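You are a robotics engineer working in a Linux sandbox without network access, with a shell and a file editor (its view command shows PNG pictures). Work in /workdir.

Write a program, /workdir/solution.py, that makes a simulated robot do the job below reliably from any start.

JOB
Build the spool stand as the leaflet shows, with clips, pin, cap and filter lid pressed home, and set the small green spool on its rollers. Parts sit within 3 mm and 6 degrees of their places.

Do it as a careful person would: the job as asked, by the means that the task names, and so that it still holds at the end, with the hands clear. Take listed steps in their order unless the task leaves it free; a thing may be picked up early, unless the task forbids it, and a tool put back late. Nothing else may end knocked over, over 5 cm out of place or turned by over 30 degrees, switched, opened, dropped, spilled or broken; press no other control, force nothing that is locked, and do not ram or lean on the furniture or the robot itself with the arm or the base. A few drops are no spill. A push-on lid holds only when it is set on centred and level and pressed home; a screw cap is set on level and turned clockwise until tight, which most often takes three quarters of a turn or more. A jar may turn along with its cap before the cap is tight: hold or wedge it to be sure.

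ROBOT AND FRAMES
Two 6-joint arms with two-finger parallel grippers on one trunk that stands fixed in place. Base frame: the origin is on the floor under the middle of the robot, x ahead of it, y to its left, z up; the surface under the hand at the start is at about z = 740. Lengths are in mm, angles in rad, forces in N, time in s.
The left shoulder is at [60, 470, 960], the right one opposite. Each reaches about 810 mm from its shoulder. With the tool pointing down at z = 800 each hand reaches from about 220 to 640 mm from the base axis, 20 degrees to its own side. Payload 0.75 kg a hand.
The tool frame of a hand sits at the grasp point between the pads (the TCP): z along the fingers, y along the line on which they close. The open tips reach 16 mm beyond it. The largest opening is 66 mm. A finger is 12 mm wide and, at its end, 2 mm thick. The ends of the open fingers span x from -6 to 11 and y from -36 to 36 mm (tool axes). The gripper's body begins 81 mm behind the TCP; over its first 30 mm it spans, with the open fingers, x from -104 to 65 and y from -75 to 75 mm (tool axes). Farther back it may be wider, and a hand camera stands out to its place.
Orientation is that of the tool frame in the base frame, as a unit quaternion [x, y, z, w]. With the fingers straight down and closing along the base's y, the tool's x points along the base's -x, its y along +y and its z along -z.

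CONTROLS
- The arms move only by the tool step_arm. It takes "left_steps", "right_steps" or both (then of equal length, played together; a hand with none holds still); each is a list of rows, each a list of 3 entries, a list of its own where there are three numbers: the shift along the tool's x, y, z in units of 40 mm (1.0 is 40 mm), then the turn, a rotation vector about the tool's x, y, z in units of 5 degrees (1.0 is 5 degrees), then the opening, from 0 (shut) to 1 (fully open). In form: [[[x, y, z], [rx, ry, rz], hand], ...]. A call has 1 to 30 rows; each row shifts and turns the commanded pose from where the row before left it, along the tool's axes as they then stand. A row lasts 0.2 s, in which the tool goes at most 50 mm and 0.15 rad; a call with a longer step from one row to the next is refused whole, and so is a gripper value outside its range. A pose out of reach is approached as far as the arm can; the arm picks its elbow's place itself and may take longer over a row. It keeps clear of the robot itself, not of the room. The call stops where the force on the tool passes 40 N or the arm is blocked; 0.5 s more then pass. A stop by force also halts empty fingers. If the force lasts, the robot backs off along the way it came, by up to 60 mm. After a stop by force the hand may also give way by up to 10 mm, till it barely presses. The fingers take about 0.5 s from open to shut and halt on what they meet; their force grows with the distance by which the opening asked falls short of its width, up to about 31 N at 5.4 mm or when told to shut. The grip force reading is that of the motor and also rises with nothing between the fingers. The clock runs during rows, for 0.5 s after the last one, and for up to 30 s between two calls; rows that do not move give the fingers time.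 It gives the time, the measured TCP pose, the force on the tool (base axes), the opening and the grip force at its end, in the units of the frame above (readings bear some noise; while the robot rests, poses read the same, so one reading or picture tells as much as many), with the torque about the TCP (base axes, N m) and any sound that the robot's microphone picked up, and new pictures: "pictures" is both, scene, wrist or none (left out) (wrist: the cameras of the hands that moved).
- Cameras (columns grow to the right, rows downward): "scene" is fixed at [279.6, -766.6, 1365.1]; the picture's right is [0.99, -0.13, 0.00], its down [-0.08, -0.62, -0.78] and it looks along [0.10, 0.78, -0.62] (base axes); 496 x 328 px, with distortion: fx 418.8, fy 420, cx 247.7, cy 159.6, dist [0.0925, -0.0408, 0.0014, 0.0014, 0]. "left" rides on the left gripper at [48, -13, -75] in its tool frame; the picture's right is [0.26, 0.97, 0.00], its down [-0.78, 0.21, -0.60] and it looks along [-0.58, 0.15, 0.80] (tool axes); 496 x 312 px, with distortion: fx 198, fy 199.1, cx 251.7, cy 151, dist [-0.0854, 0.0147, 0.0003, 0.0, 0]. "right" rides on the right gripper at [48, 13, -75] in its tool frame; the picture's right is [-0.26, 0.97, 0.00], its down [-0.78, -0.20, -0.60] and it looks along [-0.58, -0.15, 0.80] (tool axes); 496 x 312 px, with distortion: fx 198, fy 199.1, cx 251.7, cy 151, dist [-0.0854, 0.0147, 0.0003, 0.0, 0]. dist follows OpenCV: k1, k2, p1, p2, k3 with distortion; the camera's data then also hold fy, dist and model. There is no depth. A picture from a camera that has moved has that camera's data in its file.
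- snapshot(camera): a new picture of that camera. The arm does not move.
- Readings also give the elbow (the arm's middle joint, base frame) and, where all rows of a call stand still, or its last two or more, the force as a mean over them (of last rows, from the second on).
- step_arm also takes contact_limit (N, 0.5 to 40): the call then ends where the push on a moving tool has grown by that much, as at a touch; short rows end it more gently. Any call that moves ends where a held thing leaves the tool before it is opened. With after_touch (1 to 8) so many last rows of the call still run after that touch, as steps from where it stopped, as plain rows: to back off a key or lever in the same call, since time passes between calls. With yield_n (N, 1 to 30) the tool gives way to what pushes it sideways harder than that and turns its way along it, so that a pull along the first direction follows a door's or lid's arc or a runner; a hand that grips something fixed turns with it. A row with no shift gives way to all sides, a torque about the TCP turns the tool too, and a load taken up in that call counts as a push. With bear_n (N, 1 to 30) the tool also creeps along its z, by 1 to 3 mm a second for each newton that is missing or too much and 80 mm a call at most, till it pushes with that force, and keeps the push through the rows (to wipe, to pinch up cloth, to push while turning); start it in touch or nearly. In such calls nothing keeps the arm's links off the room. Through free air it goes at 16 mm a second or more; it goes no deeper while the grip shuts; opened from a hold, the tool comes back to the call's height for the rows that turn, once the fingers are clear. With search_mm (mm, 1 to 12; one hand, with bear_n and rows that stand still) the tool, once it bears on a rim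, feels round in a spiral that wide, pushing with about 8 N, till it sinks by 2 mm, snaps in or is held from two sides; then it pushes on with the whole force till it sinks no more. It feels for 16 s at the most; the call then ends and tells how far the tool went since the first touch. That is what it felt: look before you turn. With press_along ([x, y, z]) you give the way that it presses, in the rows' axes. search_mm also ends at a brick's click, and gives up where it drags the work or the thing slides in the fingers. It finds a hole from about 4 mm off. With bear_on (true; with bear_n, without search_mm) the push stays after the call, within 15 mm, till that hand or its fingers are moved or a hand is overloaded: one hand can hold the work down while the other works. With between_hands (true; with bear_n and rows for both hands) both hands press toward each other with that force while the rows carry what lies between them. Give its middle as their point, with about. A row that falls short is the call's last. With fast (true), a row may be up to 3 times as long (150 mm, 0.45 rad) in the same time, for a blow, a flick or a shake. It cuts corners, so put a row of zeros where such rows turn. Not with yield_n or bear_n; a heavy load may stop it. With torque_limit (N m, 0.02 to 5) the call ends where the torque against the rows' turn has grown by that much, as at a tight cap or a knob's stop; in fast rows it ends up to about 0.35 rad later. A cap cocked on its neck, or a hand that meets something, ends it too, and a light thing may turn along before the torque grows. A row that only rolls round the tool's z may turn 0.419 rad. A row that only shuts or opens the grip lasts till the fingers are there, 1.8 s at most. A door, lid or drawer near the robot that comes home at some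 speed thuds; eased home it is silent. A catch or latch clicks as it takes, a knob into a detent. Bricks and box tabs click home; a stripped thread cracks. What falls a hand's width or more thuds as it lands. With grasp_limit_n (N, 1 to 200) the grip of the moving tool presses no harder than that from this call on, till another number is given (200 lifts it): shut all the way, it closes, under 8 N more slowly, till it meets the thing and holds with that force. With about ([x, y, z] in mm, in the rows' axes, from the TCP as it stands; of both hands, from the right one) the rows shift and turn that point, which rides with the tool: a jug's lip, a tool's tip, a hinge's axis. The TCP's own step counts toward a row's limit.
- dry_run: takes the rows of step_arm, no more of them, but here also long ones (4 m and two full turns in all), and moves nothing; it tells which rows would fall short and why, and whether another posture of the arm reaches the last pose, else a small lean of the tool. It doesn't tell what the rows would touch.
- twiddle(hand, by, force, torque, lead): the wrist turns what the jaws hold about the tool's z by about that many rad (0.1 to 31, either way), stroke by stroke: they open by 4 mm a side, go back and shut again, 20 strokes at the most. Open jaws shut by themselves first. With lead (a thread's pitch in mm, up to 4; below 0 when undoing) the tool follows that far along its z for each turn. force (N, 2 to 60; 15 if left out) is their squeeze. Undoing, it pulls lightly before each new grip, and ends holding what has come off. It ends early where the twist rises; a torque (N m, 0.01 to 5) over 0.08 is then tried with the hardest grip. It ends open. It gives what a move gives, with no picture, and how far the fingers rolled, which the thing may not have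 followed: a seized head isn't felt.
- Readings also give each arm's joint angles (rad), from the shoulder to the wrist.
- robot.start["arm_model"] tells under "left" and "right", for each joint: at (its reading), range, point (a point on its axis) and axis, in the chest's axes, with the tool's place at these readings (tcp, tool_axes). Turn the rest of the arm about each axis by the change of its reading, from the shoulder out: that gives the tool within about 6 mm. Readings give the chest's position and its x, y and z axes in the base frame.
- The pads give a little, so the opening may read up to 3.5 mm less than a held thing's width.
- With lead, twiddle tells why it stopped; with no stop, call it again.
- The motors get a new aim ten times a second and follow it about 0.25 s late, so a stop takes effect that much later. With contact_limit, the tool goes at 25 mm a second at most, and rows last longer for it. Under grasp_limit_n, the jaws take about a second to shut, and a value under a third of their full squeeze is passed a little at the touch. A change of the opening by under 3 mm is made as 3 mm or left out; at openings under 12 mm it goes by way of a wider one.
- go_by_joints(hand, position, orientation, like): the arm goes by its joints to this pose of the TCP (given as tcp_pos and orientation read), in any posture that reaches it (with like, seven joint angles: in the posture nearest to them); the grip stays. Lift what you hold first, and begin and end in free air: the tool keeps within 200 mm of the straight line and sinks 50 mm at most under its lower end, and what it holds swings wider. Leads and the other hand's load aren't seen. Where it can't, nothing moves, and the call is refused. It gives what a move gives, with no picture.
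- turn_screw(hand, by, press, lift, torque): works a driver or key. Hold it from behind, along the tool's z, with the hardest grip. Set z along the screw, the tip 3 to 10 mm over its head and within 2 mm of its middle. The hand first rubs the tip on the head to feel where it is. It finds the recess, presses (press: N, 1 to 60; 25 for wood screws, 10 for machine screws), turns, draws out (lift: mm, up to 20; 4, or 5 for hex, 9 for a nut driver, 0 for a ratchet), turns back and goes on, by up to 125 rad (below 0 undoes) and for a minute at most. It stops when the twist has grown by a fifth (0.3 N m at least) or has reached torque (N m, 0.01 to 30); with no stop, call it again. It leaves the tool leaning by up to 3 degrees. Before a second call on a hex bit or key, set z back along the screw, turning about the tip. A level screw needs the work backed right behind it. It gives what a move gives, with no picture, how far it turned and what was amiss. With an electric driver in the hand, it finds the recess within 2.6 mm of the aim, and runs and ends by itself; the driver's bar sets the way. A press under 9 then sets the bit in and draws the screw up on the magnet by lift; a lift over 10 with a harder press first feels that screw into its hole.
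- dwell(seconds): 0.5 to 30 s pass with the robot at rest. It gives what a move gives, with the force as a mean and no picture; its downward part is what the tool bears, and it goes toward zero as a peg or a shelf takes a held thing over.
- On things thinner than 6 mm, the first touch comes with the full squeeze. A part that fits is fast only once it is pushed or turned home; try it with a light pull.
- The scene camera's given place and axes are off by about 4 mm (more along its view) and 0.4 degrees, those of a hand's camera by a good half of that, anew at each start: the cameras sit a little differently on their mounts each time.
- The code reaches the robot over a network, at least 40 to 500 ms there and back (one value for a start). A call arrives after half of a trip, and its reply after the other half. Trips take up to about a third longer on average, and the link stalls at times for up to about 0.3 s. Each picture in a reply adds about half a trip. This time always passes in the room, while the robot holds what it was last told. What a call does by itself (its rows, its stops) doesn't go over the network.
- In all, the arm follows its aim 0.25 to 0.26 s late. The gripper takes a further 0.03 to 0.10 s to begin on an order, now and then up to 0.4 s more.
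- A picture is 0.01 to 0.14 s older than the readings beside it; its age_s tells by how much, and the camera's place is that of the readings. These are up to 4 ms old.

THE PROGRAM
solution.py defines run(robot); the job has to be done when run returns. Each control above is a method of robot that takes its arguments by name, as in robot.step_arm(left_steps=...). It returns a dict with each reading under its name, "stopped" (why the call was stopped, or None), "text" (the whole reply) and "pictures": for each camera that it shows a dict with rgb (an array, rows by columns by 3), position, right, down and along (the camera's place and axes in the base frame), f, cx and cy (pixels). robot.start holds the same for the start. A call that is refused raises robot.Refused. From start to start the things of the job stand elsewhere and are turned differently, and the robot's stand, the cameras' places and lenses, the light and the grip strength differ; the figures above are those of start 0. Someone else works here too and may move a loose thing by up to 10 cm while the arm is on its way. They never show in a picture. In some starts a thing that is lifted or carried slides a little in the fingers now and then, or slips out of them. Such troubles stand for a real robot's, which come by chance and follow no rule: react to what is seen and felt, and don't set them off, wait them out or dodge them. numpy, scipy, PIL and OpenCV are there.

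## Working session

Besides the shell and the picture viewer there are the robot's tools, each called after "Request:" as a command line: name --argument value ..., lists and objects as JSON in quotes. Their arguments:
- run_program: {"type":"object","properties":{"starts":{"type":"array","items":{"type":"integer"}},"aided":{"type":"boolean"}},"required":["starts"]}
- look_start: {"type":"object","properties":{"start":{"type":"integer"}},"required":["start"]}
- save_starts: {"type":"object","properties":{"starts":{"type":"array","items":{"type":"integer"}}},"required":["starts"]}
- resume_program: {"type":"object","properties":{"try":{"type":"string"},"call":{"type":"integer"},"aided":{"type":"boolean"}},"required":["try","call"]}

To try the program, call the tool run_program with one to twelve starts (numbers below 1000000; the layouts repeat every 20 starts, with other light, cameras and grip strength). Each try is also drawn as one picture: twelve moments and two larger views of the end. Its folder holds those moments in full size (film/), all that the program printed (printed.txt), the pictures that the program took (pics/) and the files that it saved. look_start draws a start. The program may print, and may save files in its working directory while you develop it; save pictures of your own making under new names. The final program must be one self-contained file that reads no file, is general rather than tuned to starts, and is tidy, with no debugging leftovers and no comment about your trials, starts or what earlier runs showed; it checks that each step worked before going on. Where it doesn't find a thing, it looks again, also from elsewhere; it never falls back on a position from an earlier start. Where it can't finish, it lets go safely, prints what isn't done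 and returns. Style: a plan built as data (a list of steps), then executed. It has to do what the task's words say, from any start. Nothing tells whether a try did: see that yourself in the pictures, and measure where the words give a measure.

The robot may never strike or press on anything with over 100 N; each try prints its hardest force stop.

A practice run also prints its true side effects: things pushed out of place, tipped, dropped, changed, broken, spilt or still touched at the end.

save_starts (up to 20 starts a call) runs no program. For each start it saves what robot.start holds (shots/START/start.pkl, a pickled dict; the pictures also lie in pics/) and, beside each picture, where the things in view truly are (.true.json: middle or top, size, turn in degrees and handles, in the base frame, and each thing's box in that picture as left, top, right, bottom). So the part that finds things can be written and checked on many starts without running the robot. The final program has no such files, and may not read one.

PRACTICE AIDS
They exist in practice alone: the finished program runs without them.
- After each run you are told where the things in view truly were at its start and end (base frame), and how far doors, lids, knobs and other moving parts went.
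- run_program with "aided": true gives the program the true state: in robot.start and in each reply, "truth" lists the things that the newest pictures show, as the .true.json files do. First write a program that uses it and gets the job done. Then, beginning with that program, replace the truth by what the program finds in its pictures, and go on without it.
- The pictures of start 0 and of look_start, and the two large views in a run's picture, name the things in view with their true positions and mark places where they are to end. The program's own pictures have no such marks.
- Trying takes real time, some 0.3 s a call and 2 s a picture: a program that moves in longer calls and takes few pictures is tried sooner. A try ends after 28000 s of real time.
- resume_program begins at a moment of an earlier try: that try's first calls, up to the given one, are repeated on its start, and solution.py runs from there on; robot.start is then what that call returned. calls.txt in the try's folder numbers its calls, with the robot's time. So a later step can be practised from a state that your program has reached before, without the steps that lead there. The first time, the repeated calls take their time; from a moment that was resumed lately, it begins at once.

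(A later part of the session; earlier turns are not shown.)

```bash
cd /workdir && cat src/l_shop.py src/m_fit.py
```

```text
# ---------------------------------------------------------------- the workshop

FAMILIES = (("cheek",), ("roller",), ("spool",), ("clip",), ("pot", "lid"), ("wad", "cap"), ("pulley",), ("holder",))
CRUISE_Z = 950.0
COMFORT_REACH = 585.0
NUDGED = spread((4, 4, 0), (0, 0, 4))
BASE_HOLDS = [((POT_X, 32.3 * side, -11), yaw, 50.0) for side in (1, -1) for yaw in (0, np.pi)] + [
    ((94.2, 0, -11), yaw, 66.0) for yaw in both(np.pi / 2)]


class Trouble(Exception):
    """Something went wrong that a fresh attempt may mend."""


def lattice(*extents):
    return np.stack(np.meshgrid(*[np.linspace(a, b, 2 + int((b - a) / 14)) for a, b in extents]), -1).reshape(-1, 3)


GRIPPER_BODY = np.vstack([lattice((-17, 17), (-75, 75), (-100, -81)), lattice((20, 65), (-24, 24), (-90, -68)),
                          lattice((-104, 25), (-28, 28), (-140, -103))])
FINGER_SKIN = np.vstack([FINGER_TIP + t * (FINGER_WAIST - FINGER_TIP) for t in np.linspace(0, 1, 9)] + [FINGER_ROOT])


def hand_points(opening):
    return np.vstack([GRIPPER_BODY] + [(FINGER_SKIN + (0, opening / 2, 0)) * (1, side, 1) for side in (1, -1)])


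def raised(T, height):
    return shift(z=height) @ T


def lifted(side, T, height):
    """The pose at this height above another, drawn in toward the shoulder if it would be out of reach."""
    T = raised(T, max(0.0, height - T[2, 3]))
    wrist = T[:3, 3] - HAND_LENGTH * T[:3, 2] - shoulder(side)
    level = np.sqrt(max(594.0 ** 2 - wrist[2] ** 2, 0.0))
    return shift(*(wrist[:2] * min(0.0, level / np.linalg.norm(wrist[:2]) - 1))) @ T


def bearing(side, point):
    away = point - shoulder(side)
    return np.arctan2(away[1], away[0])


def viewpoint(hand, target, height, swing):
    """A tool pose whose camera looks at a point from this height, swung aside from the shoulder's line of sight."""
    for lean in np.arange(-10, 41, 5) * DEG:
        camera = downward(bearing(hand.side, target) + swing, lean) @ hand.camera.value
        camera[:3, 3] = target + camera[:3, 2] * height / camera[2, 2]
        if within_reach(hand.side, camera @ inverse(hand.camera.value)):
            return camera @ inverse(hand.camera.value)
    return None


def lean_needed(side, places, point, yaws):
    """The least lean (degrees) that brings a point of the base within reach, leaning along one of these yaws."""
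    away = spots(places, np.array([point]))[:, 0] - shoulder(side)[:2]
    far = np.linalg.norm(away, axis=1)
    along = far if yaws is None else np.max(
        [away[:, 0] * np.cos(places[:, 2] + yaw) + away[:, 1] * np.sin(places[:, 2] + yaw) for yaw in yaws], 0)
    room = COMFORT_REACH ** 2 - far ** 2 + along ** 2
    needed = np.where(room > 0, along - np.sqrt(np.abs(room)), HAND_LENGTH)
    return np.arcsin(np.clip(needed / HAND_LENGTH, 0, 1)) / DEG


def awkwardness(places):
    along, square = (0, np.pi), np.arange(4) * np.pi / 2
    leans = np.array([lean_needed("left", places, (CRADLE_X, y), along) for y in both(SLOT_Y)]
                     + [lean_needed("left", places, (CRADLE_X + x, 0), None) for x in both(NOTCH_X)]
                     + [lean_needed("right", places, (CRADLE_X + x, y), square) for x in both(NOTCH_X) for y in both(SLOT_Y)]
                     + [lean_needed("right", places, (x, 0), None) for x in (POT_X, PIN_X)])
    return leans.max(0) + 0.4 * leans.mean(0)


class Shop:
    """The two hands and what they know of the table."""

    def __init__(self, robot):
        self.belief, self.ground = Belief(), Ground()
        self.sight = Sight(self.belief)
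        self.hands = {side: Hand(robot, side, self.belief) for side in ("left", "right")}
        self.base, self.base_found = Body("base", flat(420, 0, DECK_Z)), False
        self.working, self.seats = None, {}
        for hand in self.hands.values():
            self.sight.calibrate_camera(hand)

    def use(self, side):
        """The hand of this side, once the other one is out of its way."""
        if self.working != side:
            self.park(self.hands["left" if side == "right" else "right"])
            self.working = side
        return self.hands[side]

    def park(self, hand):
        self.travel(hand, shift(330, 0.8 * shoulder(hand.side)[1], 1000) @ downward(0), CRUISE_Z)

    def loose(self, *kinds):
        """The parts of these kinds that are not built in yet, those that were seen most often first."""
        bodies = [body for body in self.sight.bodies if body.kind in kinds and body not in self.seats]
        return sorted(bodies, key=lambda body: -body.sightings)

    def travel(self, hand, goal, height, look=False):
        """Goes up, across and down to a pose, at this height or as much higher as the things in the way need."""
        for height in height + np.arange(8) * 20:
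            ways = [lifted(hand.side, hand.pose, height), lifted(hand.side, goal, height)]
            if min(self.clearance(hand, T, hand.grip) for T in hand.path(*ways, 130.0)) > 22:
                break
        if hand.adrift:
            hand.go(ways.pop(0), speed=200.0, free=False)
            hand.resync()
        return hand.go(*ways, goal, speed=200.0, look=look)

    def clearance(self, hand, T, opening, ignored=None):
        """How near the hand and its load come to any known thing in this pose."""
        loads = [body for body in self.sight.bodies if body.carrier is hand and body is not ignored]
        points = carry(T, np.vstack([hand_points(opening)] + [
            carry(load.value, lattice(*zip(load.shape.low, load.shape.high))) for load in loads]))
        near = [body for body in self.sight.bodies if body not in loads + [ignored]
                and np.linalg.norm(body.position - T[:3, 3]) < 170 + body.shape.radius]
        return min([solid.distance(carry(inverse(body.pose), points)).min()
                    for body in near for solid in body.shape.solids if not solid.cut] + [50.0])

    def look_at(self, hand, target, height, swing):
        """Takes a picture of a point of the table; tells whether the hand could get there."""
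        for height in height + np.arange(4) * 30:
            T = viewpoint(hand, np.array([*target, TRAY_Z]), height, swing * DEG)
            if T is not None and self.clearance(hand, T, hand.grip) > 25:
                return self.travel(hand, T, min(T[2, 3], CRUISE_Z), look=True)
        return False

    def take_stock(self, hand):
        """Brings what is known of the loose things up to date with the hand's picture."""
        if self.base_found:
            self.sight.track(hand, self.base, SHOVED, recalibrate=True)
        else:
            self.base_found = self.sight.relocate(hand, self.base)
        for body in self.sight.bodies:
            if body.carrier is None and body is not self.base and np.linalg.norm(body.position - hand.position) < 330:
                if not self.sight.track(hand, body, NUDGED) and self.sight.missing(hand, body):
                    self.forget(body)
        for kinds in FAMILIES:
            self.sight.discover(hand, kinds)
        self.sight.mask_whole_fingers(hand)
        self.ground.add(hand, self.base if self.base_found else None)
        shot(self, hand, 'stock')  # dev

    def forget(self, body):
        log('forget', body.kind, body.position)  # dev
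        self.belief.drop(body)
        self.seats.pop(body, None)

    def look_around(self, side, views, until=lambda: False):
        """Looks from one viewpoint after another, unless what is sought is known."""
        sign = 1 if side == "left" else -1
        for x, y, height, swing in views:
            if not until() and self.look_at(self.use(side), (x, sign * y), height, sign * swing):
                self.take_stock(self.hands[side])

    def search(self, side, near, found):
        """Looks for something with this hand, around a place first, and then with the other hand."""
        for side in (side, "left" if side == "right" else "right"):
            x, y = near[0], near[1] * (1 if side == "left" else -1)
            views = sorted(SURVEY + SEARCH, key=lambda view: np.hypot(view[0] - x, view[1] - y))
            self.look_around(side, [(x, y, 220, swing) for swing in (0, 40, -40) if y > -120] + views, found)
        return found()

    def find_base(self, side):
        if not self.search(side, self.base.position, lambda: self.base_found):
            raise Trouble("the base is nowhere to be seen")

    def see_base(self, hand):
        """Tracks the base in the newest picture, or else from farther off; tells whether that picture served."""
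        if self.sight.track(hand, self.base, SHOVED):
            return True
        log('base unseen %.2f' % self.sight.worth); shot(self, hand, 'nobase', True)  # dev
        here = hand.pose
        for aside in ((0, 75, 0), (0, -75, 0), (90, 0, 0), (-90, 0, 0)):
            T = lifted(hand.side, shift(*(here[:3, :3] @ aside)[:2]) @ here, here[2, 3] + 50)
            if within_reach(hand.side, T) and self.clearance(hand, T, hand.grip) > 25:
                self.travel(hand, T, T[2, 3], look=True)
                if self.sight.track(hand, self.base, SHOVED, recalibrate=True) or self.sight.relocate(hand, self.base):
                    return False
        self.base_found = False
        self.find_base(hand.side)
        return False

    def place_of_base(self):
        return np.r_[self.base.position[:2], heading(self.base.pose)]

    def best_base_hold(self, route):
        """The hand and hold that take the base farthest along its route."""
        options = []
        for side in self.hands:
            for point, yaw, opening in BASE_HOLDS:
                outer = np.array([point[:2]]) + unit(np.array([point[0] - POT_X, point[1]])) * (opening / 2 + 4)
                room = self.ground.room_at(spots(route, outer))[:, 0]
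                for lean in np.arange(-20, 31, 10) * DEG:
                    grip, count = hold(point, yaw, lean), 0
                    tools = [flat(x, y, DECK_Z, turn) @ grip for x, y, turn in route]
                    if not within_reach(side, raised(tools[0], 50)) or room[0] < 3:
                        continue
                    while (count < len(route) and within_reach(side, tools[count]) and room[count] > 1 and
                           abs(joints_for(side, tools[count])[5] - joints_for(side, tools[max(count - 1, 0)])[5]) < 1):
                        count += 1
                    options.append((count - 0.1 * abs(lean) / DEG, count, side, grip, opening))
        return max(options, key=lambda option: option[0], default=(0, 0, None, None, 0))[1:]

    def position_base(self):
        """Slides the base over the bare table to where both hands reach all its seats with ease."""
        for slides in range(7):
            self.find_base("right")
            self.ground.draw()
            route = self.ground.route(self.place_of_base(), awkwardness)
            now, then = awkwardness(route[[0, -1]])
            count, side, grip, opening = self.best_base_hold(route)
            log('route', len(route), route[0] * (1, 1, 1 / DEG), route[-1] * (1, 1, 1 / DEG), '%.0f -> %.0f' % (now, then), count, side)  # dev
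            if now < then + 4 + 2 * slides or count < 2:
                return
            hand = self.use(side)
            if self.grasp_base(hand, grip, opening):
                self.drag_base(hand, route[:count])
                hand.set_grip(opening)
                hand.go(raised(hand.pose, 60), look=True, free=False)
                if self.see_base(hand):
                    self.take_stock(hand)

    def grasp_base(self, hand, grip, opening):
        """Grips the base between its pot hole and its rim, unless it has been moved meanwhile."""
        hand.grip, expected = opening, self.base.pose
        self.travel(hand, raised(expected @ grip, 50), 880.0, look=True)
        for _ in range(4):
            if not self.see_base(hand) or np.abs(gap(expected, self.base.pose) / NUDGED.clip(1e-2)).max() > 3:
                return False
            above = raised(self.base.pose @ grip, 22)
            if (np.abs(gap(hand.pose, above)[:3]) < (1.5, 1.5, 4)).all():
                break
            hand.settle(above, (1.5, 1.5, 4), look=True)
        hand.go(self.base.pose @ grip, speed=60, free=False)
        log('base down', fmt(gap(hand.pose, self.base.pose @ grip)))  # dev
        if gap(self.base.pose @ grip, hand.pose)[2] < 5:
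            hand.set_grip(0)
            if hand.opening > 25:
                return True
            hand.set_grip(opening)
        hand.go(raised(hand.pose, 40), free=False)
        return False

    def drag_base(self, hand, route):
        self.belief.doubt(self.base, spread((1.5, 1.5, 0), (0, 0, 1)))
        grip = inverse(self.base.pose) @ hand.pose
        tools = [flat(x, y, DECK_Z, turn) @ grip for x, y, turn in route]
        if hand.go(*tools, speed=60, free=False):
            hand.go(shift(*0.8 * gap(hand.pose, tools[-1])[:2]) @ tools[-1], speed=40, free=False)
        T = hand.pose @ inverse(grip)
        log('slid', fmt(gap(T, flat(*route[-1, :2], DECK_Z, route[-1, 2]))), hand.force, notes(hand))  # dev
        self.base.value = flat(T[0, 3], T[1, 3], DECK_Z, heading(T))
        self.belief.doubt(self.base, spread((6, 6, 0), (0, 0, 4)))
        hand.go(hand.pose, free=False)


# ---------------------------------------------------------------- fitting one part

PLAY = spread((0.4, 0.3, 0.3), (1.5, 0.3, 0.3))
ASIDE = [(0.0, 0.0)] * 3 + [(1 + k / 20) * np.array([np.cos(2.4 * k), np.sin(2.4 * k)]) * (k % 4 > 0) for k in range(1, 22)]


class Fitting:
    """One attempt at one step: a part is chosen, fetched, put in its place, and checked."""

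    def __init__(self, shop, step):
        self.shop, self.sight, self.belief = shop, shop.sight, shop.belief
        self.step, self.part = step, step.part
        self.hand = self.body = self.grip = self.hold = self.seat = self.origin = None
        self.unseen = 0

    def run(self, candidates):
        self.choose(candidates)
        self.approach()
        try:
            self.pick()
            self.bring()
            self.insert()
        except (Trouble, self.hand.robot.Refused):
            self.put_back()
            raise
        self.let_go(self.shop.base)
        self.check()

    def hindrance(self, hand, T, opening, body, spare=JOINT_SPARE):
        """A price for working in this pose, rising as the hand nears things or the ends of its reach."""
        if not (within_reach(hand.side, T, spare) and within_reach(hand.side, raised(T, 30), spare)):
            return np.inf
        q, room = joints_for(hand.side, T), self.shop.clearance(hand, T, opening, body)
        back = carry(T, GRIPPER_BODY) @ (1, 0, -0.3) + 0.3 * TABLE_Z
        return (max(0, 12 - room) ** 2 / 2 + 20 * max(0, 0.75 - q[2]) + 1.5 * abs(q[5])
                + max(0, back.max() - 590) / 5)

    def ways(self, hand, body, grip):
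        """Each way for a hand to take a body to its place in this grip, with its price first."""
        prices, seats = {}, self.part.seats(self.step.place)
        for held, price in grip.holds():
            price += self.hindrance(hand, body.pose @ held, grip.opening, body)
            for seat, more in seats if np.isfinite(price) else []:
                T = self.shop.base.pose @ seat @ held
                key = tuple(np.round(T.ravel(), 2))
                if key not in prices:
                    prices[key] = self.hindrance(hand, T, grip.width + 8, body)
                if np.isfinite(prices[key]):
                    yield price + more + prices[key], hand, body, grip, held, seat

    def choose(self, candidates):
        candidates = [body for body in candidates if body.carrier is self.shop.base] or candidates
        ways = [way for hand in self.shop.hands.values() for body in candidates for grip in self.part.grips
                for way in self.ways(hand, body, grip)]
        if not ways:
            raise Trouble("no hand reaches both the part and its place")
        price, self.hand, self.body, self.grip, self.hold, self.seat = min(ways, key=lambda way: way[0])
        log('==', self.step.name, self.hand.side, 'price %.0f lean %.0f/%.0f' % (price, np.arccos(-self.hold[2, 2]) / DEG, np.arccos(-(self.seat @ self.hold)[2, 2]) / DEG) + '*' * (self.grip is not self.part.grips[0]))  # dev
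        self.shop.use(self.hand.side)

    def approach(self):
        """Goes over the part and makes sure from close by that it is there as believed."""
        hand, body, expected = self.hand, self.body, self.body.pose
        hand.grip, T = self.grip.opening, expected @ self.hold
        self.shop.travel(hand, lifted(hand.side, T, T[2, 3] + 50), T[2, 3] + 50, look=True)
        seen = self.sight.track(hand, body, NUDGED)
        if not seen or body.kind == "clip":
            seen |= body.carrier is None and self.sight.relocate(hand, body)
        off = gap(expected, body.pose)
        log('hover', seen, '%.2f' % self.sight.worth, fmt(off)); shot(self.shop, hand, body.kind + '_hover', True)  # dev
        if not seen:
            self.shop.forget(body)
        if not seen or np.linalg.norm(off[:2]) > 15 or (body.kind in SYMMETRY and abs(off[5]) > 15 * DEG):
            raise Trouble("the part is not as it was")
        if body.kind not in SYMMETRY:
            self.hold = spin(Z, -off[5]) @ self.hold
            self.seat = self.seat @ spin(Z, off[5])

    def pick(self):
        hand, body = self.hand, self.body
        hand.go(raised(body.pose @ self.hold, 25), body.pose @ self.hold, speed=80, look=True)
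        seen = self.sight.track(hand, body, NUDGED)
        log('around', seen, '%.2f' % self.sight.worth, fmt(gap(hand.pose, body.pose @ self.hold))); shot(self.shop, hand, body.kind + '_around', True)  # dev
        hand.settle(body.pose @ self.hold, 1.3)
        hand.set_grip(0, look=True)
        self.belief.doubt(body, spread((1.0, 1.0, 0.2), (0.7, 0.7, 1.5)))
        seen = self.sight.track(hand, body, NUDGED)
        log('shut', hand.opening, hand.squeeze, seen, '%.2f' % self.sight.worth, fmt(gap(hand.pose, body.pose @ self.hold))); shot(self.shop, hand, body.kind + '_shut', True)  # dev
        self.expect_held()
        self.origin, body.kind = (body.kind, body.pose), self.part.kind
        self.belief.hand_over(body, hand)
        self.belief.doubt(body, spread(0.3, 1.0))
        hand.go(raised(hand.pose, 30), speed=80, free=False)
        self.expect_held()

    def expect_held(self):
        if not self.grip.fills(self.hand):
            raise Trouble("the part is not in the fingers")

    def place(self):
        """The part's place in the room, as the part that it rides on stands now."""
        base, guide = self.shop.base, self.guide()
        if guide is None:
            return base.pose @ self.seat
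        return shift(*(guide.pose @ inverse(self.shop.seats[guide]) @ self.seat)[:3, 3]) @ pose(
            turn=(base.pose @ self.seat)[:3, :3])

    def guide(self):
        guides = [body for body in self.shop.seats if body.kind == self.step.rides_on]
        return min(guides, key=lambda body: np.linalg.norm((body.value - self.seat)[:3, 3]), default=None)

    def goal(self, height, aside=(0, 0), along=0.0, slant=0.0):
        """The tool's pose with the part this high above its place; a slant lowers the end that lies along."""
        return shift(*aside, height) @ self.place() @ shift(along) @ spin(Y, slant * DEG) @ inverse(self.body.value)

    def entry(self, height, aside):
        """The goal on the way in, on which a slanted part keeps its low corner clear of the seat's end."""
        return self.goal(height, aside, -0.8 * self.step.slant, self.step.slant)

    def height(self):
        return self.body.position[2] - self.place()[2, 3]

    def sight_seat(self):
        """Tracks the base and the guide in the newest picture."""
        self.expect_held()
        self.belief.doubt(self.shop.base, spread((0.2, 0.2, 0), (0, 0, 0.1)))
        seen = self.sight.track(self.hand, self.shop.base, NUDGED)
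        worths = [self.sight.worth * seen]  # dev
        if self.guide() is not None:
            self.belief.doubt(self.guide(), PLAY / 2)
            seen = self.sight.track(self.hand, self.guide())
            worths += [self.sight.worth * seen]  # dev
        log('seat', ' '.join('%.2f' % w for w in worths), fmt(gap(self.place(), self.body.pose))); shot(self.shop, self.hand, self.body.kind + '_seat', True)  # dev

    def sight_load(self):
        """Tracks the held part in the newest picture; a part that stays out of sight needs a new grip."""
        self.belief.doubt(self.body, spread((0.1, 0.03, 0.05), (0.1, 0.3, 0.1)))
        self.unseen = 0 if self.sight.track_load(self.hand, self.body) else self.unseen + 1
        log('load %.2f' % self.sight.worth, fmt(gap(inverse(self.hold), self.body.value))); shot(self.shop, self.hand, self.body.kind + '_load', True)  # dev
        if self.unseen > 4:
            raise Trouble("the part has shifted in the fingers")

    def above(self):
        return lifted(self.hand.side, self.goal(0), self.goal(self.step.mouth + 32)[2, 3])

    def carry_over(self):
        """Takes the part over its seat, turned another way if it is held so that the planned one has become hard."""
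        def price(seat):
            T = self.shop.base.pose @ seat @ inverse(self.body.value)
            return self.hindrance(self.hand, T, self.grip.width + 8, self.body, 0.6 * JOINT_SPARE)

        seat, _ = min([(self.seat, -30)] + self.part.seats(self.step.place), key=lambda way: price(way[0]) + way[1])
        if price(seat) > 250:
            raise Trouble("the place cannot be reached with the part held like this")
        if seat is not self.seat: log('reseat %.0f -> %.0f' % (price(self.seat), price(seat)))  # dev
        self.seat = seat
        self.shop.use(self.hand.side)
        self.shop.travel(self.hand, self.above(), self.above()[2, 3], look=True)
        self.expect_held()

    def bring(self):
        """Carries the part over its seat, and follows the base if that has been moved meanwhile."""
        self.carry_over()
        if not self.shop.see_base(self.hand):
            self.carry_over()

    def aim(self):
        """From over the seat: looks at the seat and the part, and moves on until the part hangs right."""
        for _ in range(3):
            self.sight_seat()
            self.sight_load()
            off = gap(self.hand.pose, self.above())
            if np.linalg.norm(off[:2]) < 15 and np.linalg.norm(off[3:]) < 8 * DEG:
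                return
            self.carry_over()

    def insert(self):
        """Puts the part home, backing off and aiming anew whenever it catches on the way."""
        hand, step, inside = self.hand, self.step, False
        for count, aside in enumerate(ASIDE):
            entered = inside or self.enter(aside)
            if entered and self.lower(aside) and (not step.press or self.press(aside, count)):
                return
            inside = entered and step.press and step.mouth > step.tight + 6 and count % 3 < 2
            if inside:
                hand.go(self.goal(step.tight + 4, aside), speed=60, look=True, free=False)
                self.sight_seat()
            else:
                hand.go(self.entry(step.mouth + 7, aside), self.above(), speed=80, look=True)
        raise Trouble("the part does not go home")

    def sink(self, goal, height):
        """Sends the part toward a goal, and a little deeper if it nearly got below a height; tells whether it did."""
        for deeper, short in ((0, np.inf), (4, 2.2)):
            if 0 < self.height() - height < short and not self.hand.snapped:
                self.hand.go(raised(goal, -deeper), speed=30, free=False)
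                log('try', '%.0f' % height, fmt(gap(self.place(), self.body.pose)), self.hand.force, notes(self.hand))  # dev
                self.expect_held()
        return self.hand.snapped or self.height() < height

    def enter(self, aside):
        """Lowers the part past the mouth of its seat; a slanted one then slides to the seat's end and levels out."""
        hand, step = self.hand, self.step
        self.aim()
        hand.go(self.entry(step.mouth + 7, aside), speed=60, look=True)
        self.sight_seat()
        if not self.sink(self.entry(step.mouth - 6, aside), max(step.mouth - 3.5, step.tight + 2)):
            return False
        if step.slant:
            hand.go(self.goal(step.mouth - 6, aside, 3, step.slant), self.goal(step.mouth - 11, aside, 3),
                    speed=15, free=False)
        return True

    def lower(self, aside):
        """Takes the part down in stages to where it rests, gets tight or is let go; tells whether it got there."""
        end = self.step.tight + self.step.fall
        stages = np.linspace(self.height(), end, int(max(self.height() - end, 0) / 10) + 2)[1:]
        return all(self.sink(self.goal(height - 1.5, aside), height + 2.5) for height in stages)

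    def press(self, aside, count):
        """Pushes harder and harder, till the part snaps home; tells whether it did."""
        for push in np.arange(2, min(self.step.press + 4 * count, 32) + 1, 6):
            if not self.hand.snapped:
                self.hand.go(self.goal(-1.5, aside), speed=30, push=push, free=False)
                log('press', push, fmt(gap(self.place(), self.body.pose)), self.hand.force, notes(self.hand))  # dev
                self.expect_held()
        return self.hand.snapped

    def let_go(self, carrier):
        hand = self.hand
        if self.body.carrier is hand:
            self.belief.hand_over(self.body, carrier)
        hand.go(hand.pose, free=False)
        hand.set_grip(self.grip.width + 12)
        hand.go(raised(hand.pose, 45), speed=80, look=True, free=False)

    def put_back(self):
        """Takes a part that is still in the fingers back to where it came from."""
        hand, body = self.hand, self.body
        lost = body.carrier is hand and not self.grip.fills(hand)
        if body.carrier is hand and not lost:
            body.kind, place = self.origin
            self.shop.use(hand.side)
            self.shop.travel(hand, raised(place @ inverse(body.value), 25), 900.0)
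            hand.go(place @ inverse(body.value), speed=30, free=False)
        self.let_go(None)
        if lost:
            self.shop.forget(body)

    def check(self):
        """Looks whether the part sits in its place; from then on it counts as part of the stand."""
        hand, body = self.hand, self.body
        body.correct(np.r_[0, 0, -self.step.fall, 0, 0, 0])
        self.belief.doubt(body, spread((0.7, 0.7, 1.5), 2))
        self.sight.track(hand, self.shop.base, NUDGED)
        seen = self.sight.track(hand, body, spread(3, 5))
        off = gap(self.seat, body.value)
        log('left', seen, '%.2f' % self.sight.worth, fmt(off), 'snapped' * hand.snapped); shot(self.shop, hand, body.kind + '_left', True)  # dev
        if seen and off[2] > 3 and not hand.snapped:
            raise Trouble("the part stands proud of its place")
        self.shop.seats[body] = body.value = self.seat
        self.belief.reset(body, PLAY)
```

```bash
cd /workdir && cat src/f_arm.py src/g_belief.py src/h_hand.py src/i_sight.py
```

```text
# ---------------------------------------------------------------- arm kinematics

UPPER_ARM, ELBOW_BEND, FOREARM, HAND_LENGTH = 305.93, 0.1958, 300.0, 199.8
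JOINT_RANGES = np.array([[-3.05, 3.05], [-1.81, 1.22], [0.04, 3.1], [-3.05, 3.05], [0.25, 2.19], [-3.05, 3.05]])
JOINT_SPARE = np.array([0.05, 0.04, 0.5, 0.1, 0.08, 0.15])


def shoulder(side):
    return np.array([60.0, 470.0 if side == "left" else -470.0, 960.0])


def links(side, q):
    """The frames that the six joints turn, and the tool's pose."""
    T, frames = pose(shoulder(side)), []
    for axis, angle, length in zip((Z, Y, Y, Z, Y, Z), q + (0, ELBOW_BEND, -ELBOW_BEND, 0, 0, 0),
                                   (0, UPPER_ARM, FOREARM, 0, 0, HAND_LENGTH)):
        T = T @ spin(axis, angle)
        frames.append((T[:3, 3], T[:3, :3] @ axis))
        T = T @ shift(z=length)
    return frames, T


def tool_pose(side, q):
    return links(side, q)[1]


def joint_twists(side, q):
    """Shift of the origin and turn, in the base frame, for each joint's turn (one per column)."""
    return np.array([np.r_[np.cross(point, axis), axis] for point, axis in links(side, q)[0]]).T


def joints_for(side, T):
    """Joint angles for a tool pose, with the elbow up; too far a pose gives a straight arm."""
    wrist = T[:3, 3] - T[:3, 2] * HAND_LENGTH - shoulder(side)
    far = min(np.linalg.norm(wrist), UPPER_ARM + FOREARM - 0.01)
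    swing, dip = np.arctan2(wrist[1], wrist[0]), np.arctan2(np.hypot(*wrist[:2]), wrist[2])
    upper, fore = (np.arccos(np.clip((a * a + far * far - b * b) / (2 * a * far), -1, 1))
                   for a, b in ((UPPER_ARM, FOREARM), (FOREARM, UPPER_ARM)))
    M = (spin(Z, swing) @ spin(Y, dip + fore))[:3, :3].T @ T[:3, :3]
    return np.array([swing, dip - upper - ELBOW_BEND, upper + fore + ELBOW_BEND, np.arctan2(M[1, 2], M[0, 2]),
                     np.arccos(np.clip(M[2, 2], -1, 1)), np.arctan2(M[2, 1], -M[2, 0])])


def within_reach(side, T, spare=JOINT_SPARE):
    """Whether the arm takes this pose with something to spare at each joint."""
    q = joints_for(side, T)
    return bool(((q > JOINT_RANGES[:, 0] + spare) & (q < JOINT_RANGES[:, 1] - spare)).all())


def downward(yaw, lean=0.0):
    """The tool pointing down with its camera looking along yaw, its tips leaning that way."""
    return spin(Z, yaw) @ spin(Y, np.pi - lean)


# ---------------------------------------------------------------- estimates


def spread(shift_mm, turn_degrees):
    """Standard deviations of a pose."""
    return np.r_[np.broadcast_to(shift_mm, 3), np.broadcast_to(turn_degrees, 3) * DEG]


class Belief:
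    """One joint Gaussian over the errors of all estimates, six numbers each."""

    def __init__(self):
        self.members, self.cov = [], np.zeros((0, 0))

    def slot(self, member):
        start = 6 * self.members.index(member)
        return slice(start, start + 6)

    def reset(self, member, sigma):
        """Forgets what was known of a member, or takes it in."""
        if member not in self.members:
            self.members.append(member)
            self.cov = np.pad(self.cov, (0, 6))
        self.fade(member, 0.0)
        self.doubt(member, sigma)

    def fade(self, member, kept):
        self.cov[self.slot(member)] *= kept
        self.cov[:, self.slot(member)] *= kept

    def doubt(self, member, sigma):
        """Adds uncertainty, given as standard deviations or as rows of independent shifts and turns."""
        rows = np.diag(sigma) if np.ndim(sigma) == 1 else sigma
        self.cov[self.slot(member), self.slot(member)] += rows.T @ rows

    def drop(self, member):
        kept = np.delete(np.arange(len(self.cov)), self.slot(member))
        self.cov = self.cov[np.ix_(kept, kept)]
        self.members.remove(member)

    def hand_over(self, body, carrier):
        """From now on the body moves with another carrier."""
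        twists, T = self.twists(body), body.pose
        body.carrier, body.value = carrier, T if carrier is None else inverse(carrier.pose) @ T
        change = np.eye(len(self.cov))
        change[self.slot(body)] = np.linalg.solve(body.twists()[0][1], twists - self.twists(carrier))
        self.cov = change @ self.cov @ change.T

    def correct(self, step):
        for member, part in zip(self.members, step.reshape(-1, 6)):
            member.correct(part)

    def save(self):
        return list(self.members), self.cov.copy(), [member.value for member in self.members]

    def restore(self, saved):
        self.members, self.cov = list(saved[0]), saved[1].copy()
        for member, value in zip(self.members, saved[2]):
            member.value = value

    def twists(self, thing):
        """The twist of a body or hand in the base frame by each of the estimated numbers."""
        twists = np.zeros((6, len(self.cov)))
        while thing is not None:
            for member, part in thing.twists():
                if member in self.members:
                    twists[:, self.slot(member)] += part
            thing = thing.carrier
        return twists

    def slopes(self, camera, body):
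        """The twist of a body in a camera's frame by each of the estimated numbers."""
        return adjoint(inverse(camera.pose)) @ (self.twists(body) - self.twists(camera))


def adjoint(T):
    """Takes twists (shift of the origin, turn) out of the frame that T places."""
    return np.block([[T[:3, :3], skew(T[:3, 3]) @ T[:3, :3]], [np.zeros((3, 3)), T[:3, :3]]])


@dataclass(eq=False)
class Angles:
    """What has to be added to an arm's joint readings."""
    value: np.ndarray

    def correct(self, step):
        self.value = self.value + step


@dataclass(eq=False)
class Body:
    """A thing with its pose in the frame of what carries it: a hand, another body, or None for the room."""
    kind: object
    value: np.ndarray
    carrier: object = None
    sightings: int = 0

    @property
    def pose(self):
        return self.value if self.carrier is None else self.carrier.pose @ self.value

    @property
    def position(self):
        return self.pose[:3, 3]

    @property
    def shape(self):
        return SHAPES[self.kind]

    def correct(self, step):
        self.value = nudge(self.value, step)

    def twists(self):
        return [(self, adjoint(self.pose @ pose(turn=self.value[:3, :3].T)))]


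# ---------------------------------------------------------------- hands

FULL_OPENING = 66.0
OFFSET_SIGMA = np.array([0.8, 0.8, 0.8, 2.5, 2.5, 3.0]) * DEG
SLACK_SIGMA = np.array([0.6, 0.8, 0.8, 2.5, 2.5, 2.5]) * 1e-3
DRAG = np.array([[0, -16, -4, 0, -2, -2], [4, 12.5, 6.5, 0, 0, 3]]).T * 1e-3
STIFFNESS = np.array([70, 280, 280, 33, 110, 15]) * 1e3
DRAG_NOISE = np.array([1.0, 2.0, 3.0, 3.0, 4.0, 3.0]) * 1e-3


class Hand:
    """One arm: its readings, its estimated true pose, and moves that allow for the joints' friction."""
    carrier = None

    def __init__(self, robot, side, belief):
        self.robot, self.side, self.belief = robot, side, belief
        self.offsets, self.slack = Angles(np.zeros(6)), Angles(np.zeros(6))
        belief.reset(self.offsets, OFFSET_SIGMA)
        belief.reset(self.slack, SLACK_SIGMA)
        self.joints, self.mount, self.cast_colour = None, None, None
        self.snapped = self.lost = False
        self.take(robot.start)
        self.command, self.grip, self.adrift = self.reading, FULL_OPENING, True
        self.drag, self.drag_cov = DRAG.copy(), np.tile(np.diag([4e-3, 1e-3]) ** 2, (6, 1, 1))
        self.mount = inverse(self.reading) @ self.view.reported
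        self.cast_colour = self.view.cast_colour
        self.camera = Body(None, self.mount, self)
        belief.reset(self.camera, spread(3.0, 0.35))
        self.fingers = [Body((name, side), np.eye(4), self) for name in ("tip", "blade") for side in (1, -1)]

    @property
    def pose(self):
        return tool_pose(self.side, self.joints + self.offsets.value + self.slack.value)

    @property
    def position(self):
        return self.pose[:3, 3]

    def twists(self):
        twists = joint_twists(self.side, self.joints + self.offsets.value)
        return [(self.offsets, twists), (self.slack, twists)]

    def take(self, reply):
        """Takes in the readings and the picture of a reply."""
        self.reply, self.view = reply, None
        self.snapped |= "snap" in reply.get("text", "").partition("heard:")[2].partition("\n")[0]
        self.lost |= "left the tool" in reply.get("text", "")
        self.opening, self.squeeze = reply[self.side + "_opening"], reply[self.side + "_finger_force"]
        self.force = np.array(reply.get(self.side + "_mean force", reply[self.side + "_contact_force"]))
        turn = Rotation.from_quat(reply[self.side + "_orientation"]).as_matrix()
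        if self.side in (reply.get("pictures") or {}):
            self.view = View(reply["pictures"][self.side], self.cast_colour)
            if self.mount is not None:
                turn = (self.view.reported @ inverse(self.mount))[:3, :3]
        self.reading = pose(reply[self.side + "_tcp_pos"], turn)
        before, self.joints = self.joints, joints_for(self.side, self.reading)
        if before is not None:
            kept = np.exp(-np.linalg.norm(self.joints - before) / 0.25)
            self.slack.value = self.slack.value * kept
            self.belief.fade(self.slack, kept)
            self.belief.doubt(self.slack, SLACK_SIGMA * np.sqrt(1 - kept ** 2))
        return reply

    def aim(self, goal):
        """The joint readings at which the tool truly has this pose."""
        return joints_for(self.side, goal) - self.offsets.value - self.slack.value

    def send(self, commands, look=False, **options):
        """Plays commanded poses as rows, one pose each."""
        for first in range(0, len(commands), 30):
            rows, played = [], [self.command] + commands[first:first + 30]
            for last, command in zip(played, played[1:]):
                step = inverse(last) @ command
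                rows.append([list(step[:3, 3] / 40), list(rotvec(step) / DEG / 5), self.grip / FULL_OPENING])
            pictures = {"pictures": "wrist"} if look and first + 30 >= len(commands) else {}
            reply = self.take(self.robot.step_arm(**{self.side + "_steps": rows}, **pictures, **options))
            self.command = played[-1]
            if reply["stopped"] or "out of reach" in reply["text"]:
                self.command = min((nudge(a, gap(a, b) * t) for a, b in zip(played, played[1:])
                                    for t in np.linspace(0, 1, 21)),
                                   key=lambda T: np.linalg.norm(T[:3, 3] - self.reading[:3, 3]))
                if "measured one" in reply["text"]:
                    self.command = self.resting_command()
                self.drag_cov[:, 0, 0] += 5e-3 ** 2
                self.adrift = True
                return False
        return True

    def resting_command(self):
        """The command under which the arm, on its way down, would come to rest where it is."""
        return tool_pose(self.side, self.joints + self.drag @ (1, 0) + self.drag[:, 1] * (0, 0.7, 0.7, 0, 0, 0))

    def path(self, start, goal, speed):
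        """Poses that take the wrist straight to a goal, rolling the way round that it allows."""
        a, b = joints_for(self.side, start), joints_for(self.side, goal)
        roll = (b[0] - a[0]) - (b[5] - a[5]) - (b[3] * np.cos(b[4]) - a[3] * np.cos(a[4]))
        roll += wrap(heading(goal) - heading(start) - roll)
        start, goal = start @ shift(z=-HAND_LENGTH), goal @ shift(z=-HAND_LENGTH)
        step = gap(start, pose(goal[:3, 3], (spin(Z, -roll) @ goal)[:3, :3]))
        count = int(max(np.linalg.norm(step[:3]), 300 * np.hypot(roll, np.linalg.norm(step[3:]))) / (0.2 * speed)) + 1
        return [nudge(nudge(start, step * t), np.r_[0, 0, 0, 0, 0, roll * t]) @ shift(z=HAND_LENGTH)
                for t in np.arange(1, count + 1) / count]

    def go(self, *goals, speed=150.0, look=False, free=True, push=0.0, **options):
        """Moves through true tool poses, leading each joint by as much as its friction holds it back."""
        start, joints, commands, way = self.pose, self.joints, [], np.zeros(6)
        give = np.r_[-Z, np.cross(self.position, -Z)] @ joint_twists(self.side, joints) * push / STIFFNESS
        for goal in goals:
            for T in self.path(start, goal, speed):
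                aim = self.aim(T)
                way, joints = np.clip(0.5 * way + (aim - joints) / 1e-3, -1, 1), aim
                way[0] /= 1 + min(4, ((aim[0] - self.joints[0]) / 0.03) ** 2)
                commands += self.bridge(commands[-1] if commands else self.command,
                                        tool_pose(self.side, aim + give + self.drag[:, 0] + way * self.drag[:, 1]))
            start = goal
        before = self.joints
        arrived = self.send(commands + commands[-1:], look, **options)
        if arrived and free and not push:
            self.learn_drag(way, np.abs(self.joints - before).max())
        return arrived

    @staticmethod
    def bridge(last, command):
        """The command, in as many rows as its distance from the last one asks for."""
        step = gap(last, command)
        count = int(max(np.linalg.norm(step[:3]) / 48, np.linalg.norm(step[3:]) / 0.145)) + 1
        return [nudge(last, step * (k + 1) / count) for k in range(count)]

    def learn_drag(self, way, travel):
        """Updates each joint's sag and friction from how far it came to rest behind its command."""
        behind = joints_for(self.side, self.command) - self.joints
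        for drag, cov, lag, sign, noise in zip(self.drag, self.drag_cov, behind, way, DRAG_NOISE):
            cov += np.diag([(0.015 * travel) ** 2 + (0.6 * noise) ** 2, (0.001 * travel) ** 2])
            slope = np.array([1.0, sign])
            gain = cov @ slope / (slope @ cov @ slope + noise ** 2)
            drag += gain * (lag - slope @ drag)
            cov -= np.outer(gain, slope @ cov)

    def settle(self, goal, within, tries=4, look=False):
        """Goes to a pose and corrects until the readings put the tool near enough to it."""
        for _ in range(tries):
            self.go(goal, speed=80.0)
            if (np.abs(gap(self.pose, goal)[:3]) < within).all():
                break
        if look:
            self.snapshot()

    def bear(self, force, look=False, rows=2, **options):
        """Pushes straight down with this force."""
        self.send([self.command] * rows, look, bear_n=force, press_along=list(-self.pose[2, :3]), **options)
        self.command, self.adrift = self.resting_command(), True

    def resync(self):
        """In free air: makes the robot's commanded pose a known one again."""
        with suppress(self.robot.Refused):
            self.take(self.robot.go_by_joints(hand=self.side, position=list(self.command[:3, 3]),
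                                              orientation=list(Rotation.from_matrix(self.command[:3, :3]).as_quat())))
            self.adrift = False

    def snapshot(self):
        self.send([self.command], look=True)

    def set_grip(self, opening, look=False, **options):
        self.grip = float(np.clip(opening, 0, FULL_OPENING))
        if not opening:
            self.snapped = self.lost = False
        self.send([self.command] * 3, look, **options)


# ---------------------------------------------------------------- seeing

RESTING = spread((25, 25, 0.3), (0.2, 0.2, 10))
SHOVED = spread((25, 25, 0), (0, 0, 10))
PINCH = np.array([5.4, 0.0, 7.0])
SLIPS = [(0.6, 0)] + [(1, way * swing) for swing in (10, 20, 32, 45) for way in (1, -1)] + [(3, 0), (10, 0)]
LEAST_AGREEMENT = {"base": 0.8, "holder": 0.6, "pin": 0.6}
LEAST_MERIT = {"holder": 0.3}
FARTHEST_MOVE = 160.0
WORK_ZONE = np.array([[230, -620], [680, 680]])


class Sight:
    """Finds things in the hands' pictures, and refines their poses together with the arms' calibration."""

    def __init__(self, belief):
        self.belief = belief
        self.worth = 0  # dev

    @property
    def bodies(self):
        return [member for member in self.belief.members if isinstance(member, Body) and member.kind]

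    def of_kind(self, kind):
        return [body for body in self.bodies if body.kind == kind]

    def placed(self, hand, first):
        """All shapes in the camera's frame, that of the given body first."""
        to_camera = inverse(hand.camera.pose)
        others = [body for body in self.bodies + hand.fingers if body is not first]
        return [(body.shape, to_camera @ body.pose) for body in [first] + others]

    @staticmethod
    def mask_fingers(hand, parts=(FINGER_ROOT,)):
        hand.view.hidden[:] = 0
        for finger in hand.fingers:
            finger.value = shift(y=finger.kind[1] * hand.opening / 2)
        for tip in hand.fingers[:2]:
            for points in parts:
                corners = carry(inverse(hand.camera.value) @ tip.value, points * (1, tip.kind[1], 1))
                hand.view.hide(corners[ConvexHull(points).simplices], 2)

    def mask_whole_fingers(self, hand):
        self.mask_fingers(hand, (FINGER_ROOT, np.vstack([FINGER_TIP, FINGER_WAIST])))

    def solve(self, hand, sightings, rounds, scale):
        """Gauss-Newton steps on what the picture shows; returns the information about all estimates."""
        for _ in range(rounds):
            matrix, pull = self.prior.copy(), -self.prior @ self.moved
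            for body, edges in sightings:
                miss, slopes = edges.misses(hand.view, inverse(hand.camera.pose) @ body.pose)
                weight = edges.strength / (1 + (miss / scale) ** 2) / max(0.6, scale) ** 2
                slopes = np.c_[slopes, edges.outward]
                H, g = slopes.T @ (slopes * weight[:, None]), slopes.T @ (weight * miss)
                bloom = H[:6, 6] / (H[6, 6] + 0.35 ** -2)
                A = self.belief.slopes(hand.camera, body)
                matrix += A.T @ (H[:6, :6] - np.outer(bloom, H[6, :6])) @ A
                pull += A.T @ (g[:6] - bloom * g[6])
            step = np.linalg.solve(matrix, pull)
            self.belief.correct(step)
            self.moved += step
        return matrix

    def fit(self, hand, patches, reach):
        """Pulls bodies onto their patches and then onto their edges; returns how well the worst one agrees."""
        self.prior, self.moved = np.linalg.inv(self.belief.cov), np.zeros(len(self.belief.cov))
        sightings = [(body, Edges(np.tile(patch.point, (2, 1)), np.eye(2), np.zeros(2), strength=np.full(2, 8.0),
                                  found=np.tile(patch.pixel, (2, 1)))) for body, patch in patches.items() if patch]
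        matrix = self.solve(hand, sightings, 3, 6.0)
        for reach in [*np.geomspace(reach, 2, 1 + round(1.5 * np.log2(reach / 2))), 2]:
            sightings = []
            for body in patches:
                placed = self.placed(hand, body)
                sightings.append((body, visible_edges(hand.view, placed, 0)))
                if len(sightings[-1][1].points) < 8:
                    return 0.0
                sightings[-1][1].search(hand.view, placed[0][1], reach)
            matrix = self.solve(hand, sightings, 3, 0.22 * reach)
        cov = np.linalg.inv(matrix)
        self.belief.cov, self.sightings = (cov + cov.T) / 2, sightings
        self.surprise = self.moved @ self.prior @ self.moved
        if self.surprise > 45:
            return 0.0
        return min(edges.agreement(hand.view, inverse(hand.camera.pose) @ body.pose) for body, edges in sightings)

    def blur(self, hand, body):
        """How uncertain the place of a body in the picture is, in pixels."""
        middle = carry(inverse(hand.camera.pose) @ body.pose, body.shape.middle)
        slopes = np.c_[np.eye(3), -skew(middle)] @ self.belief.slopes(hand.camera, body)
        across = (np.eye(3) - np.outer(unit(middle), unit(middle))) @ slopes
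        return np.sqrt(np.trace(across @ self.belief.cov @ across.T)) * hand.view.focal[0] / max(middle[2], 30)

    def calibrate_camera(self, hand):
        """Places the camera on the hand by the tips of the empty fingers; tells whether they showed clearly."""
        self.mask_fingers(hand)
        saved = self.belief.save()
        patches = {tip: match_patch(hand.view, self.placed(hand, tip), 0, 16) for tip in hand.fingers[:2]}
        if all(patches.values()) and self.fit(hand, patches, 5) > 0.75:
            return True
        self.belief.restore(saved)
        return False

    def track(self, hand, body, drift=None, recalibrate=False):
        """Refines a body by the newest picture; tells whether it was seen.

        Where that explains the picture better, the body may have drifted, or the arm's calibration be wrong.
        """
        doubts = [{}] + [{body: drift}] * (drift is not None)
        doubts += [{hand.offsets: OFFSET_SIGMA, **{b: SHOVED / 3 for b in self.bodies if b.carrier is None}}] * recalibrate
        return self.best_fit(hand, body, [(body.value, doubt) for doubt in doubts])

    def track_load(self, hand, body):
        """Tracks a held part, which may have slid or swung between the pads."""
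        guesses = [(body.value, {})]
        for slide, swing in SLIPS:
            T = shift(*PINCH) @ spin(Y, swing * DEG) @ shift(*-PINCH) @ body.value
            swung = np.r_[np.cross(Y, T[:3, 3] - PINCH), Y] * 5 * DEG
            guesses.append((T, {body: np.vstack([np.diag(spread((slide, 0.1, slide), 0.3)), swung])}))
        return self.best_fit(hand, body, guesses)

    def best_fit(self, hand, body, guesses):
        """Fits a body from each guess (pose and doubts) in turn; a later one has to agree clearly better."""
        self.worth = 0  # dev
        if hand.view is None:
            return False
        self.mask_fingers(hand)
        saved = best = self.belief.save()
        needed, expected = LEAST_AGREEMENT.get(body.kind, 0.5), self.edge_count(hand, body)
        for body.value, doubts in guesses:
            for member, sigma in doubts.items():
                self.belief.doubt(member, sigma)
            agreement = self.follow(hand, body) * min(1.0, 1.2 * self.edge_count(hand, body) / expected)
            if agreement > needed:
                best, needed = self.belief.save(), agreement + 0.08
                self.worth = agreement  # dev
                if hand.offsets in doubts: log('recalibrated %.2f' % agreement)  # dev
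            self.belief.restore(saved)
            if needed > 0.95:
                break
        self.belief.restore(best)
        body.sightings += best is not saved
        return best is not saved

    def edge_count(self, hand, body):
        return 1 + len(visible_edges(hand.view, self.placed(hand, body), 0).points)

    def follow(self, hand, body):
        """Fits a body from where it is believed to be; the base's edges count even where shade hides its colour."""
        blur = self.blur(hand, body)
        patch = match_patch(hand.view, self.placed(hand, body), 0, min(3 * blur + 4, 60))
        if patch.overlap > 0.3 and patch.area > 25:
            return self.fit(hand, {body: patch if blur > 2.5 else None}, np.clip(2 * blur + 2, 3, patch.reach))
        return self.fit(hand, {body: None}, min(2 * blur + 3, 10)) if body.kind == "base" and patch else 0.0

    def missing(self, hand, body):
        """Whether the picture plainly shows that a body is not where it is believed to be."""
        if hand.view is None:
            return False
        self.mask_whole_fingers(hand)
        patch = match_patch(hand.view, self.placed(hand, body), 0, min(3 * self.blur(hand, body) + 4, 30))
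        return patch.area > 60 and patch.share > 0.6 and patch.overlap < 0.25

    def crowded(self, body):
        """Whether a body stands where another one is."""
        return any(np.linalg.norm((other.position - body.position)[:2]) < (28 if body.kind == "holder" else 14)
                   for other in self.bodies if other is not body and other.carrier is not body)

    def blobs(self, hand, kind):
        """Middle, area and some rays of each blob in the picture that has this kind's colour; steel shows by shade."""
        self.mask_whole_fingers(hand)
        colour = SHAPES[kind].colour.replace("steel", "black")
        mask = np.uint8((hand.view.labels == COLOUR[colour]) & (hand.view.hidden == 0))
        _, blobs, stats, middles = cv2.connectedComponentsWithStats(
            cv2.morphologyEx(mask, cv2.MORPH_OPEN, np.ones((2 if colour == "black" else 3,) * 2)))
        for blob in 1 + np.argsort(-stats[1:, 4])[:30]:
            area = stats[blob, 4]
            yield middles[blob], area, hand.view.rays(np.argwhere(blobs == blob)[::1 + area // 100, ::-1])

    def discover(self, hand, kinds):
        """Takes in the things of these kinds, all of one colour, that show in the picture and are not known yet."""
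        for pixel, area, rays in self.blobs(hand, kinds[0]):
            to_camera = inverse(hand.camera.pose)
            if np.mean(cast([(body.shape, to_camera @ body.pose) for body in self.bodies], rays)[2] >= 0) < 0.3:
                self.locate(hand, [Body(kind, np.eye(4)) for kind in kinds], pixel, area)

    def relocate(self, hand, body):
        """Seeks a body all over the picture; tells whether it was found."""
        return any(self.locate(hand, [body], pixel, area) for pixel, area, _ in self.blobs(hand, body.kind))

    def locate(self, hand, bodies, pixel, area):
        """Places whichever of the bodies best explains a blob; tells whether any of them does."""
        saved = best = self.belief.save()
        most, before = LEAST_MERIT.get(bodies[0].kind, 0.5), bodies[0].position
        for body in bodies:
            for body.value, patch in self.guesses(hand, body, pixel, area):
                self.belief.reset(body, RESTING)
                agreement = self.fit(hand, {body: patch}, patch.reach)
                patch = match_patch(hand.view, self.placed(hand, body), 0, 1)
                if (agreement > LEAST_AGREEMENT.get(body.kind, 0.5) and agreement * patch.overlap > most
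                        and patch.share > 0.5 and not self.crowded(body)
                        and not (body.sightings and np.linalg.norm(body.position - before) > FARTHEST_MOVE)):
                    most, best = agreement * patch.overlap, self.belief.save()
                    found = body.kind, body.position, '%.2f %.2f' % (agreement, patch.overlap)  # dev
                self.belief.restore(saved)
        self.belief.restore(best)
        if best is not saved: log('found', *found)  # dev
        return best is not saved

    def guesses(self, hand, body, pixel, area):
        """The likeliest poses in which a body, standing as it should, could make a blob of colour."""
        kind, shape, view, camera = body.kind, body.shape, hand.view, hand.camera.pose
        height = REST_HEIGHT.get(kind, TRAY_Z)
        ray = camera[:3, :3] @ view.rays(pixel)
        distance = (height + shape.solids[0].at[2, 3] - camera[2, 3]) / min(ray[2], -1e-3)
        x, y, _ = camera[:3, 3] + ray * distance
        radius = shape.radius * view.focal[0] / distance
        in_zone = (WORK_ZONE[0] < (x, y)).all() and ((x, y) < WORK_ZONE[1]).all()
        if not (in_zone and 0.03 < area / radius ** 2 < 8 and distance < (600 if kind == "base" else 380)):
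            return []
        if kind == "holder":
            ring = pixel + 1.1 * radius * np.array([[np.cos(a), np.sin(a)] for a in np.arange(40) * 9 * DEG])
            disc = view.read(view.labels, pixel + np.linspace(0, 1.1, 12)[:, None, None] * (ring - pixel))
            if (np.mean(view.shows(ring) & (view.read(view.labels, ring) == COLOUR["grey"])) < 0.7
                    or np.mean(disc > COLOUR["wood"]) > 0.02):
                return []
        guesses = []
        for yaw in range(0, SYMMETRY.get(kind, 1), 30 if kind == "clip" else 15):
            body.value = flat(x, y, height, yaw * DEG)
            guesses.append((body.value, match_patch(view, self.placed(hand, body), 0, 4 + 0.5 * radius)))
        guesses.sort(key=lambda guess: -guess[1].overlap)
        return [guess for guess in guesses[:4 if kind == "base" else 2] if guess[1].overlap > 0.3]
```

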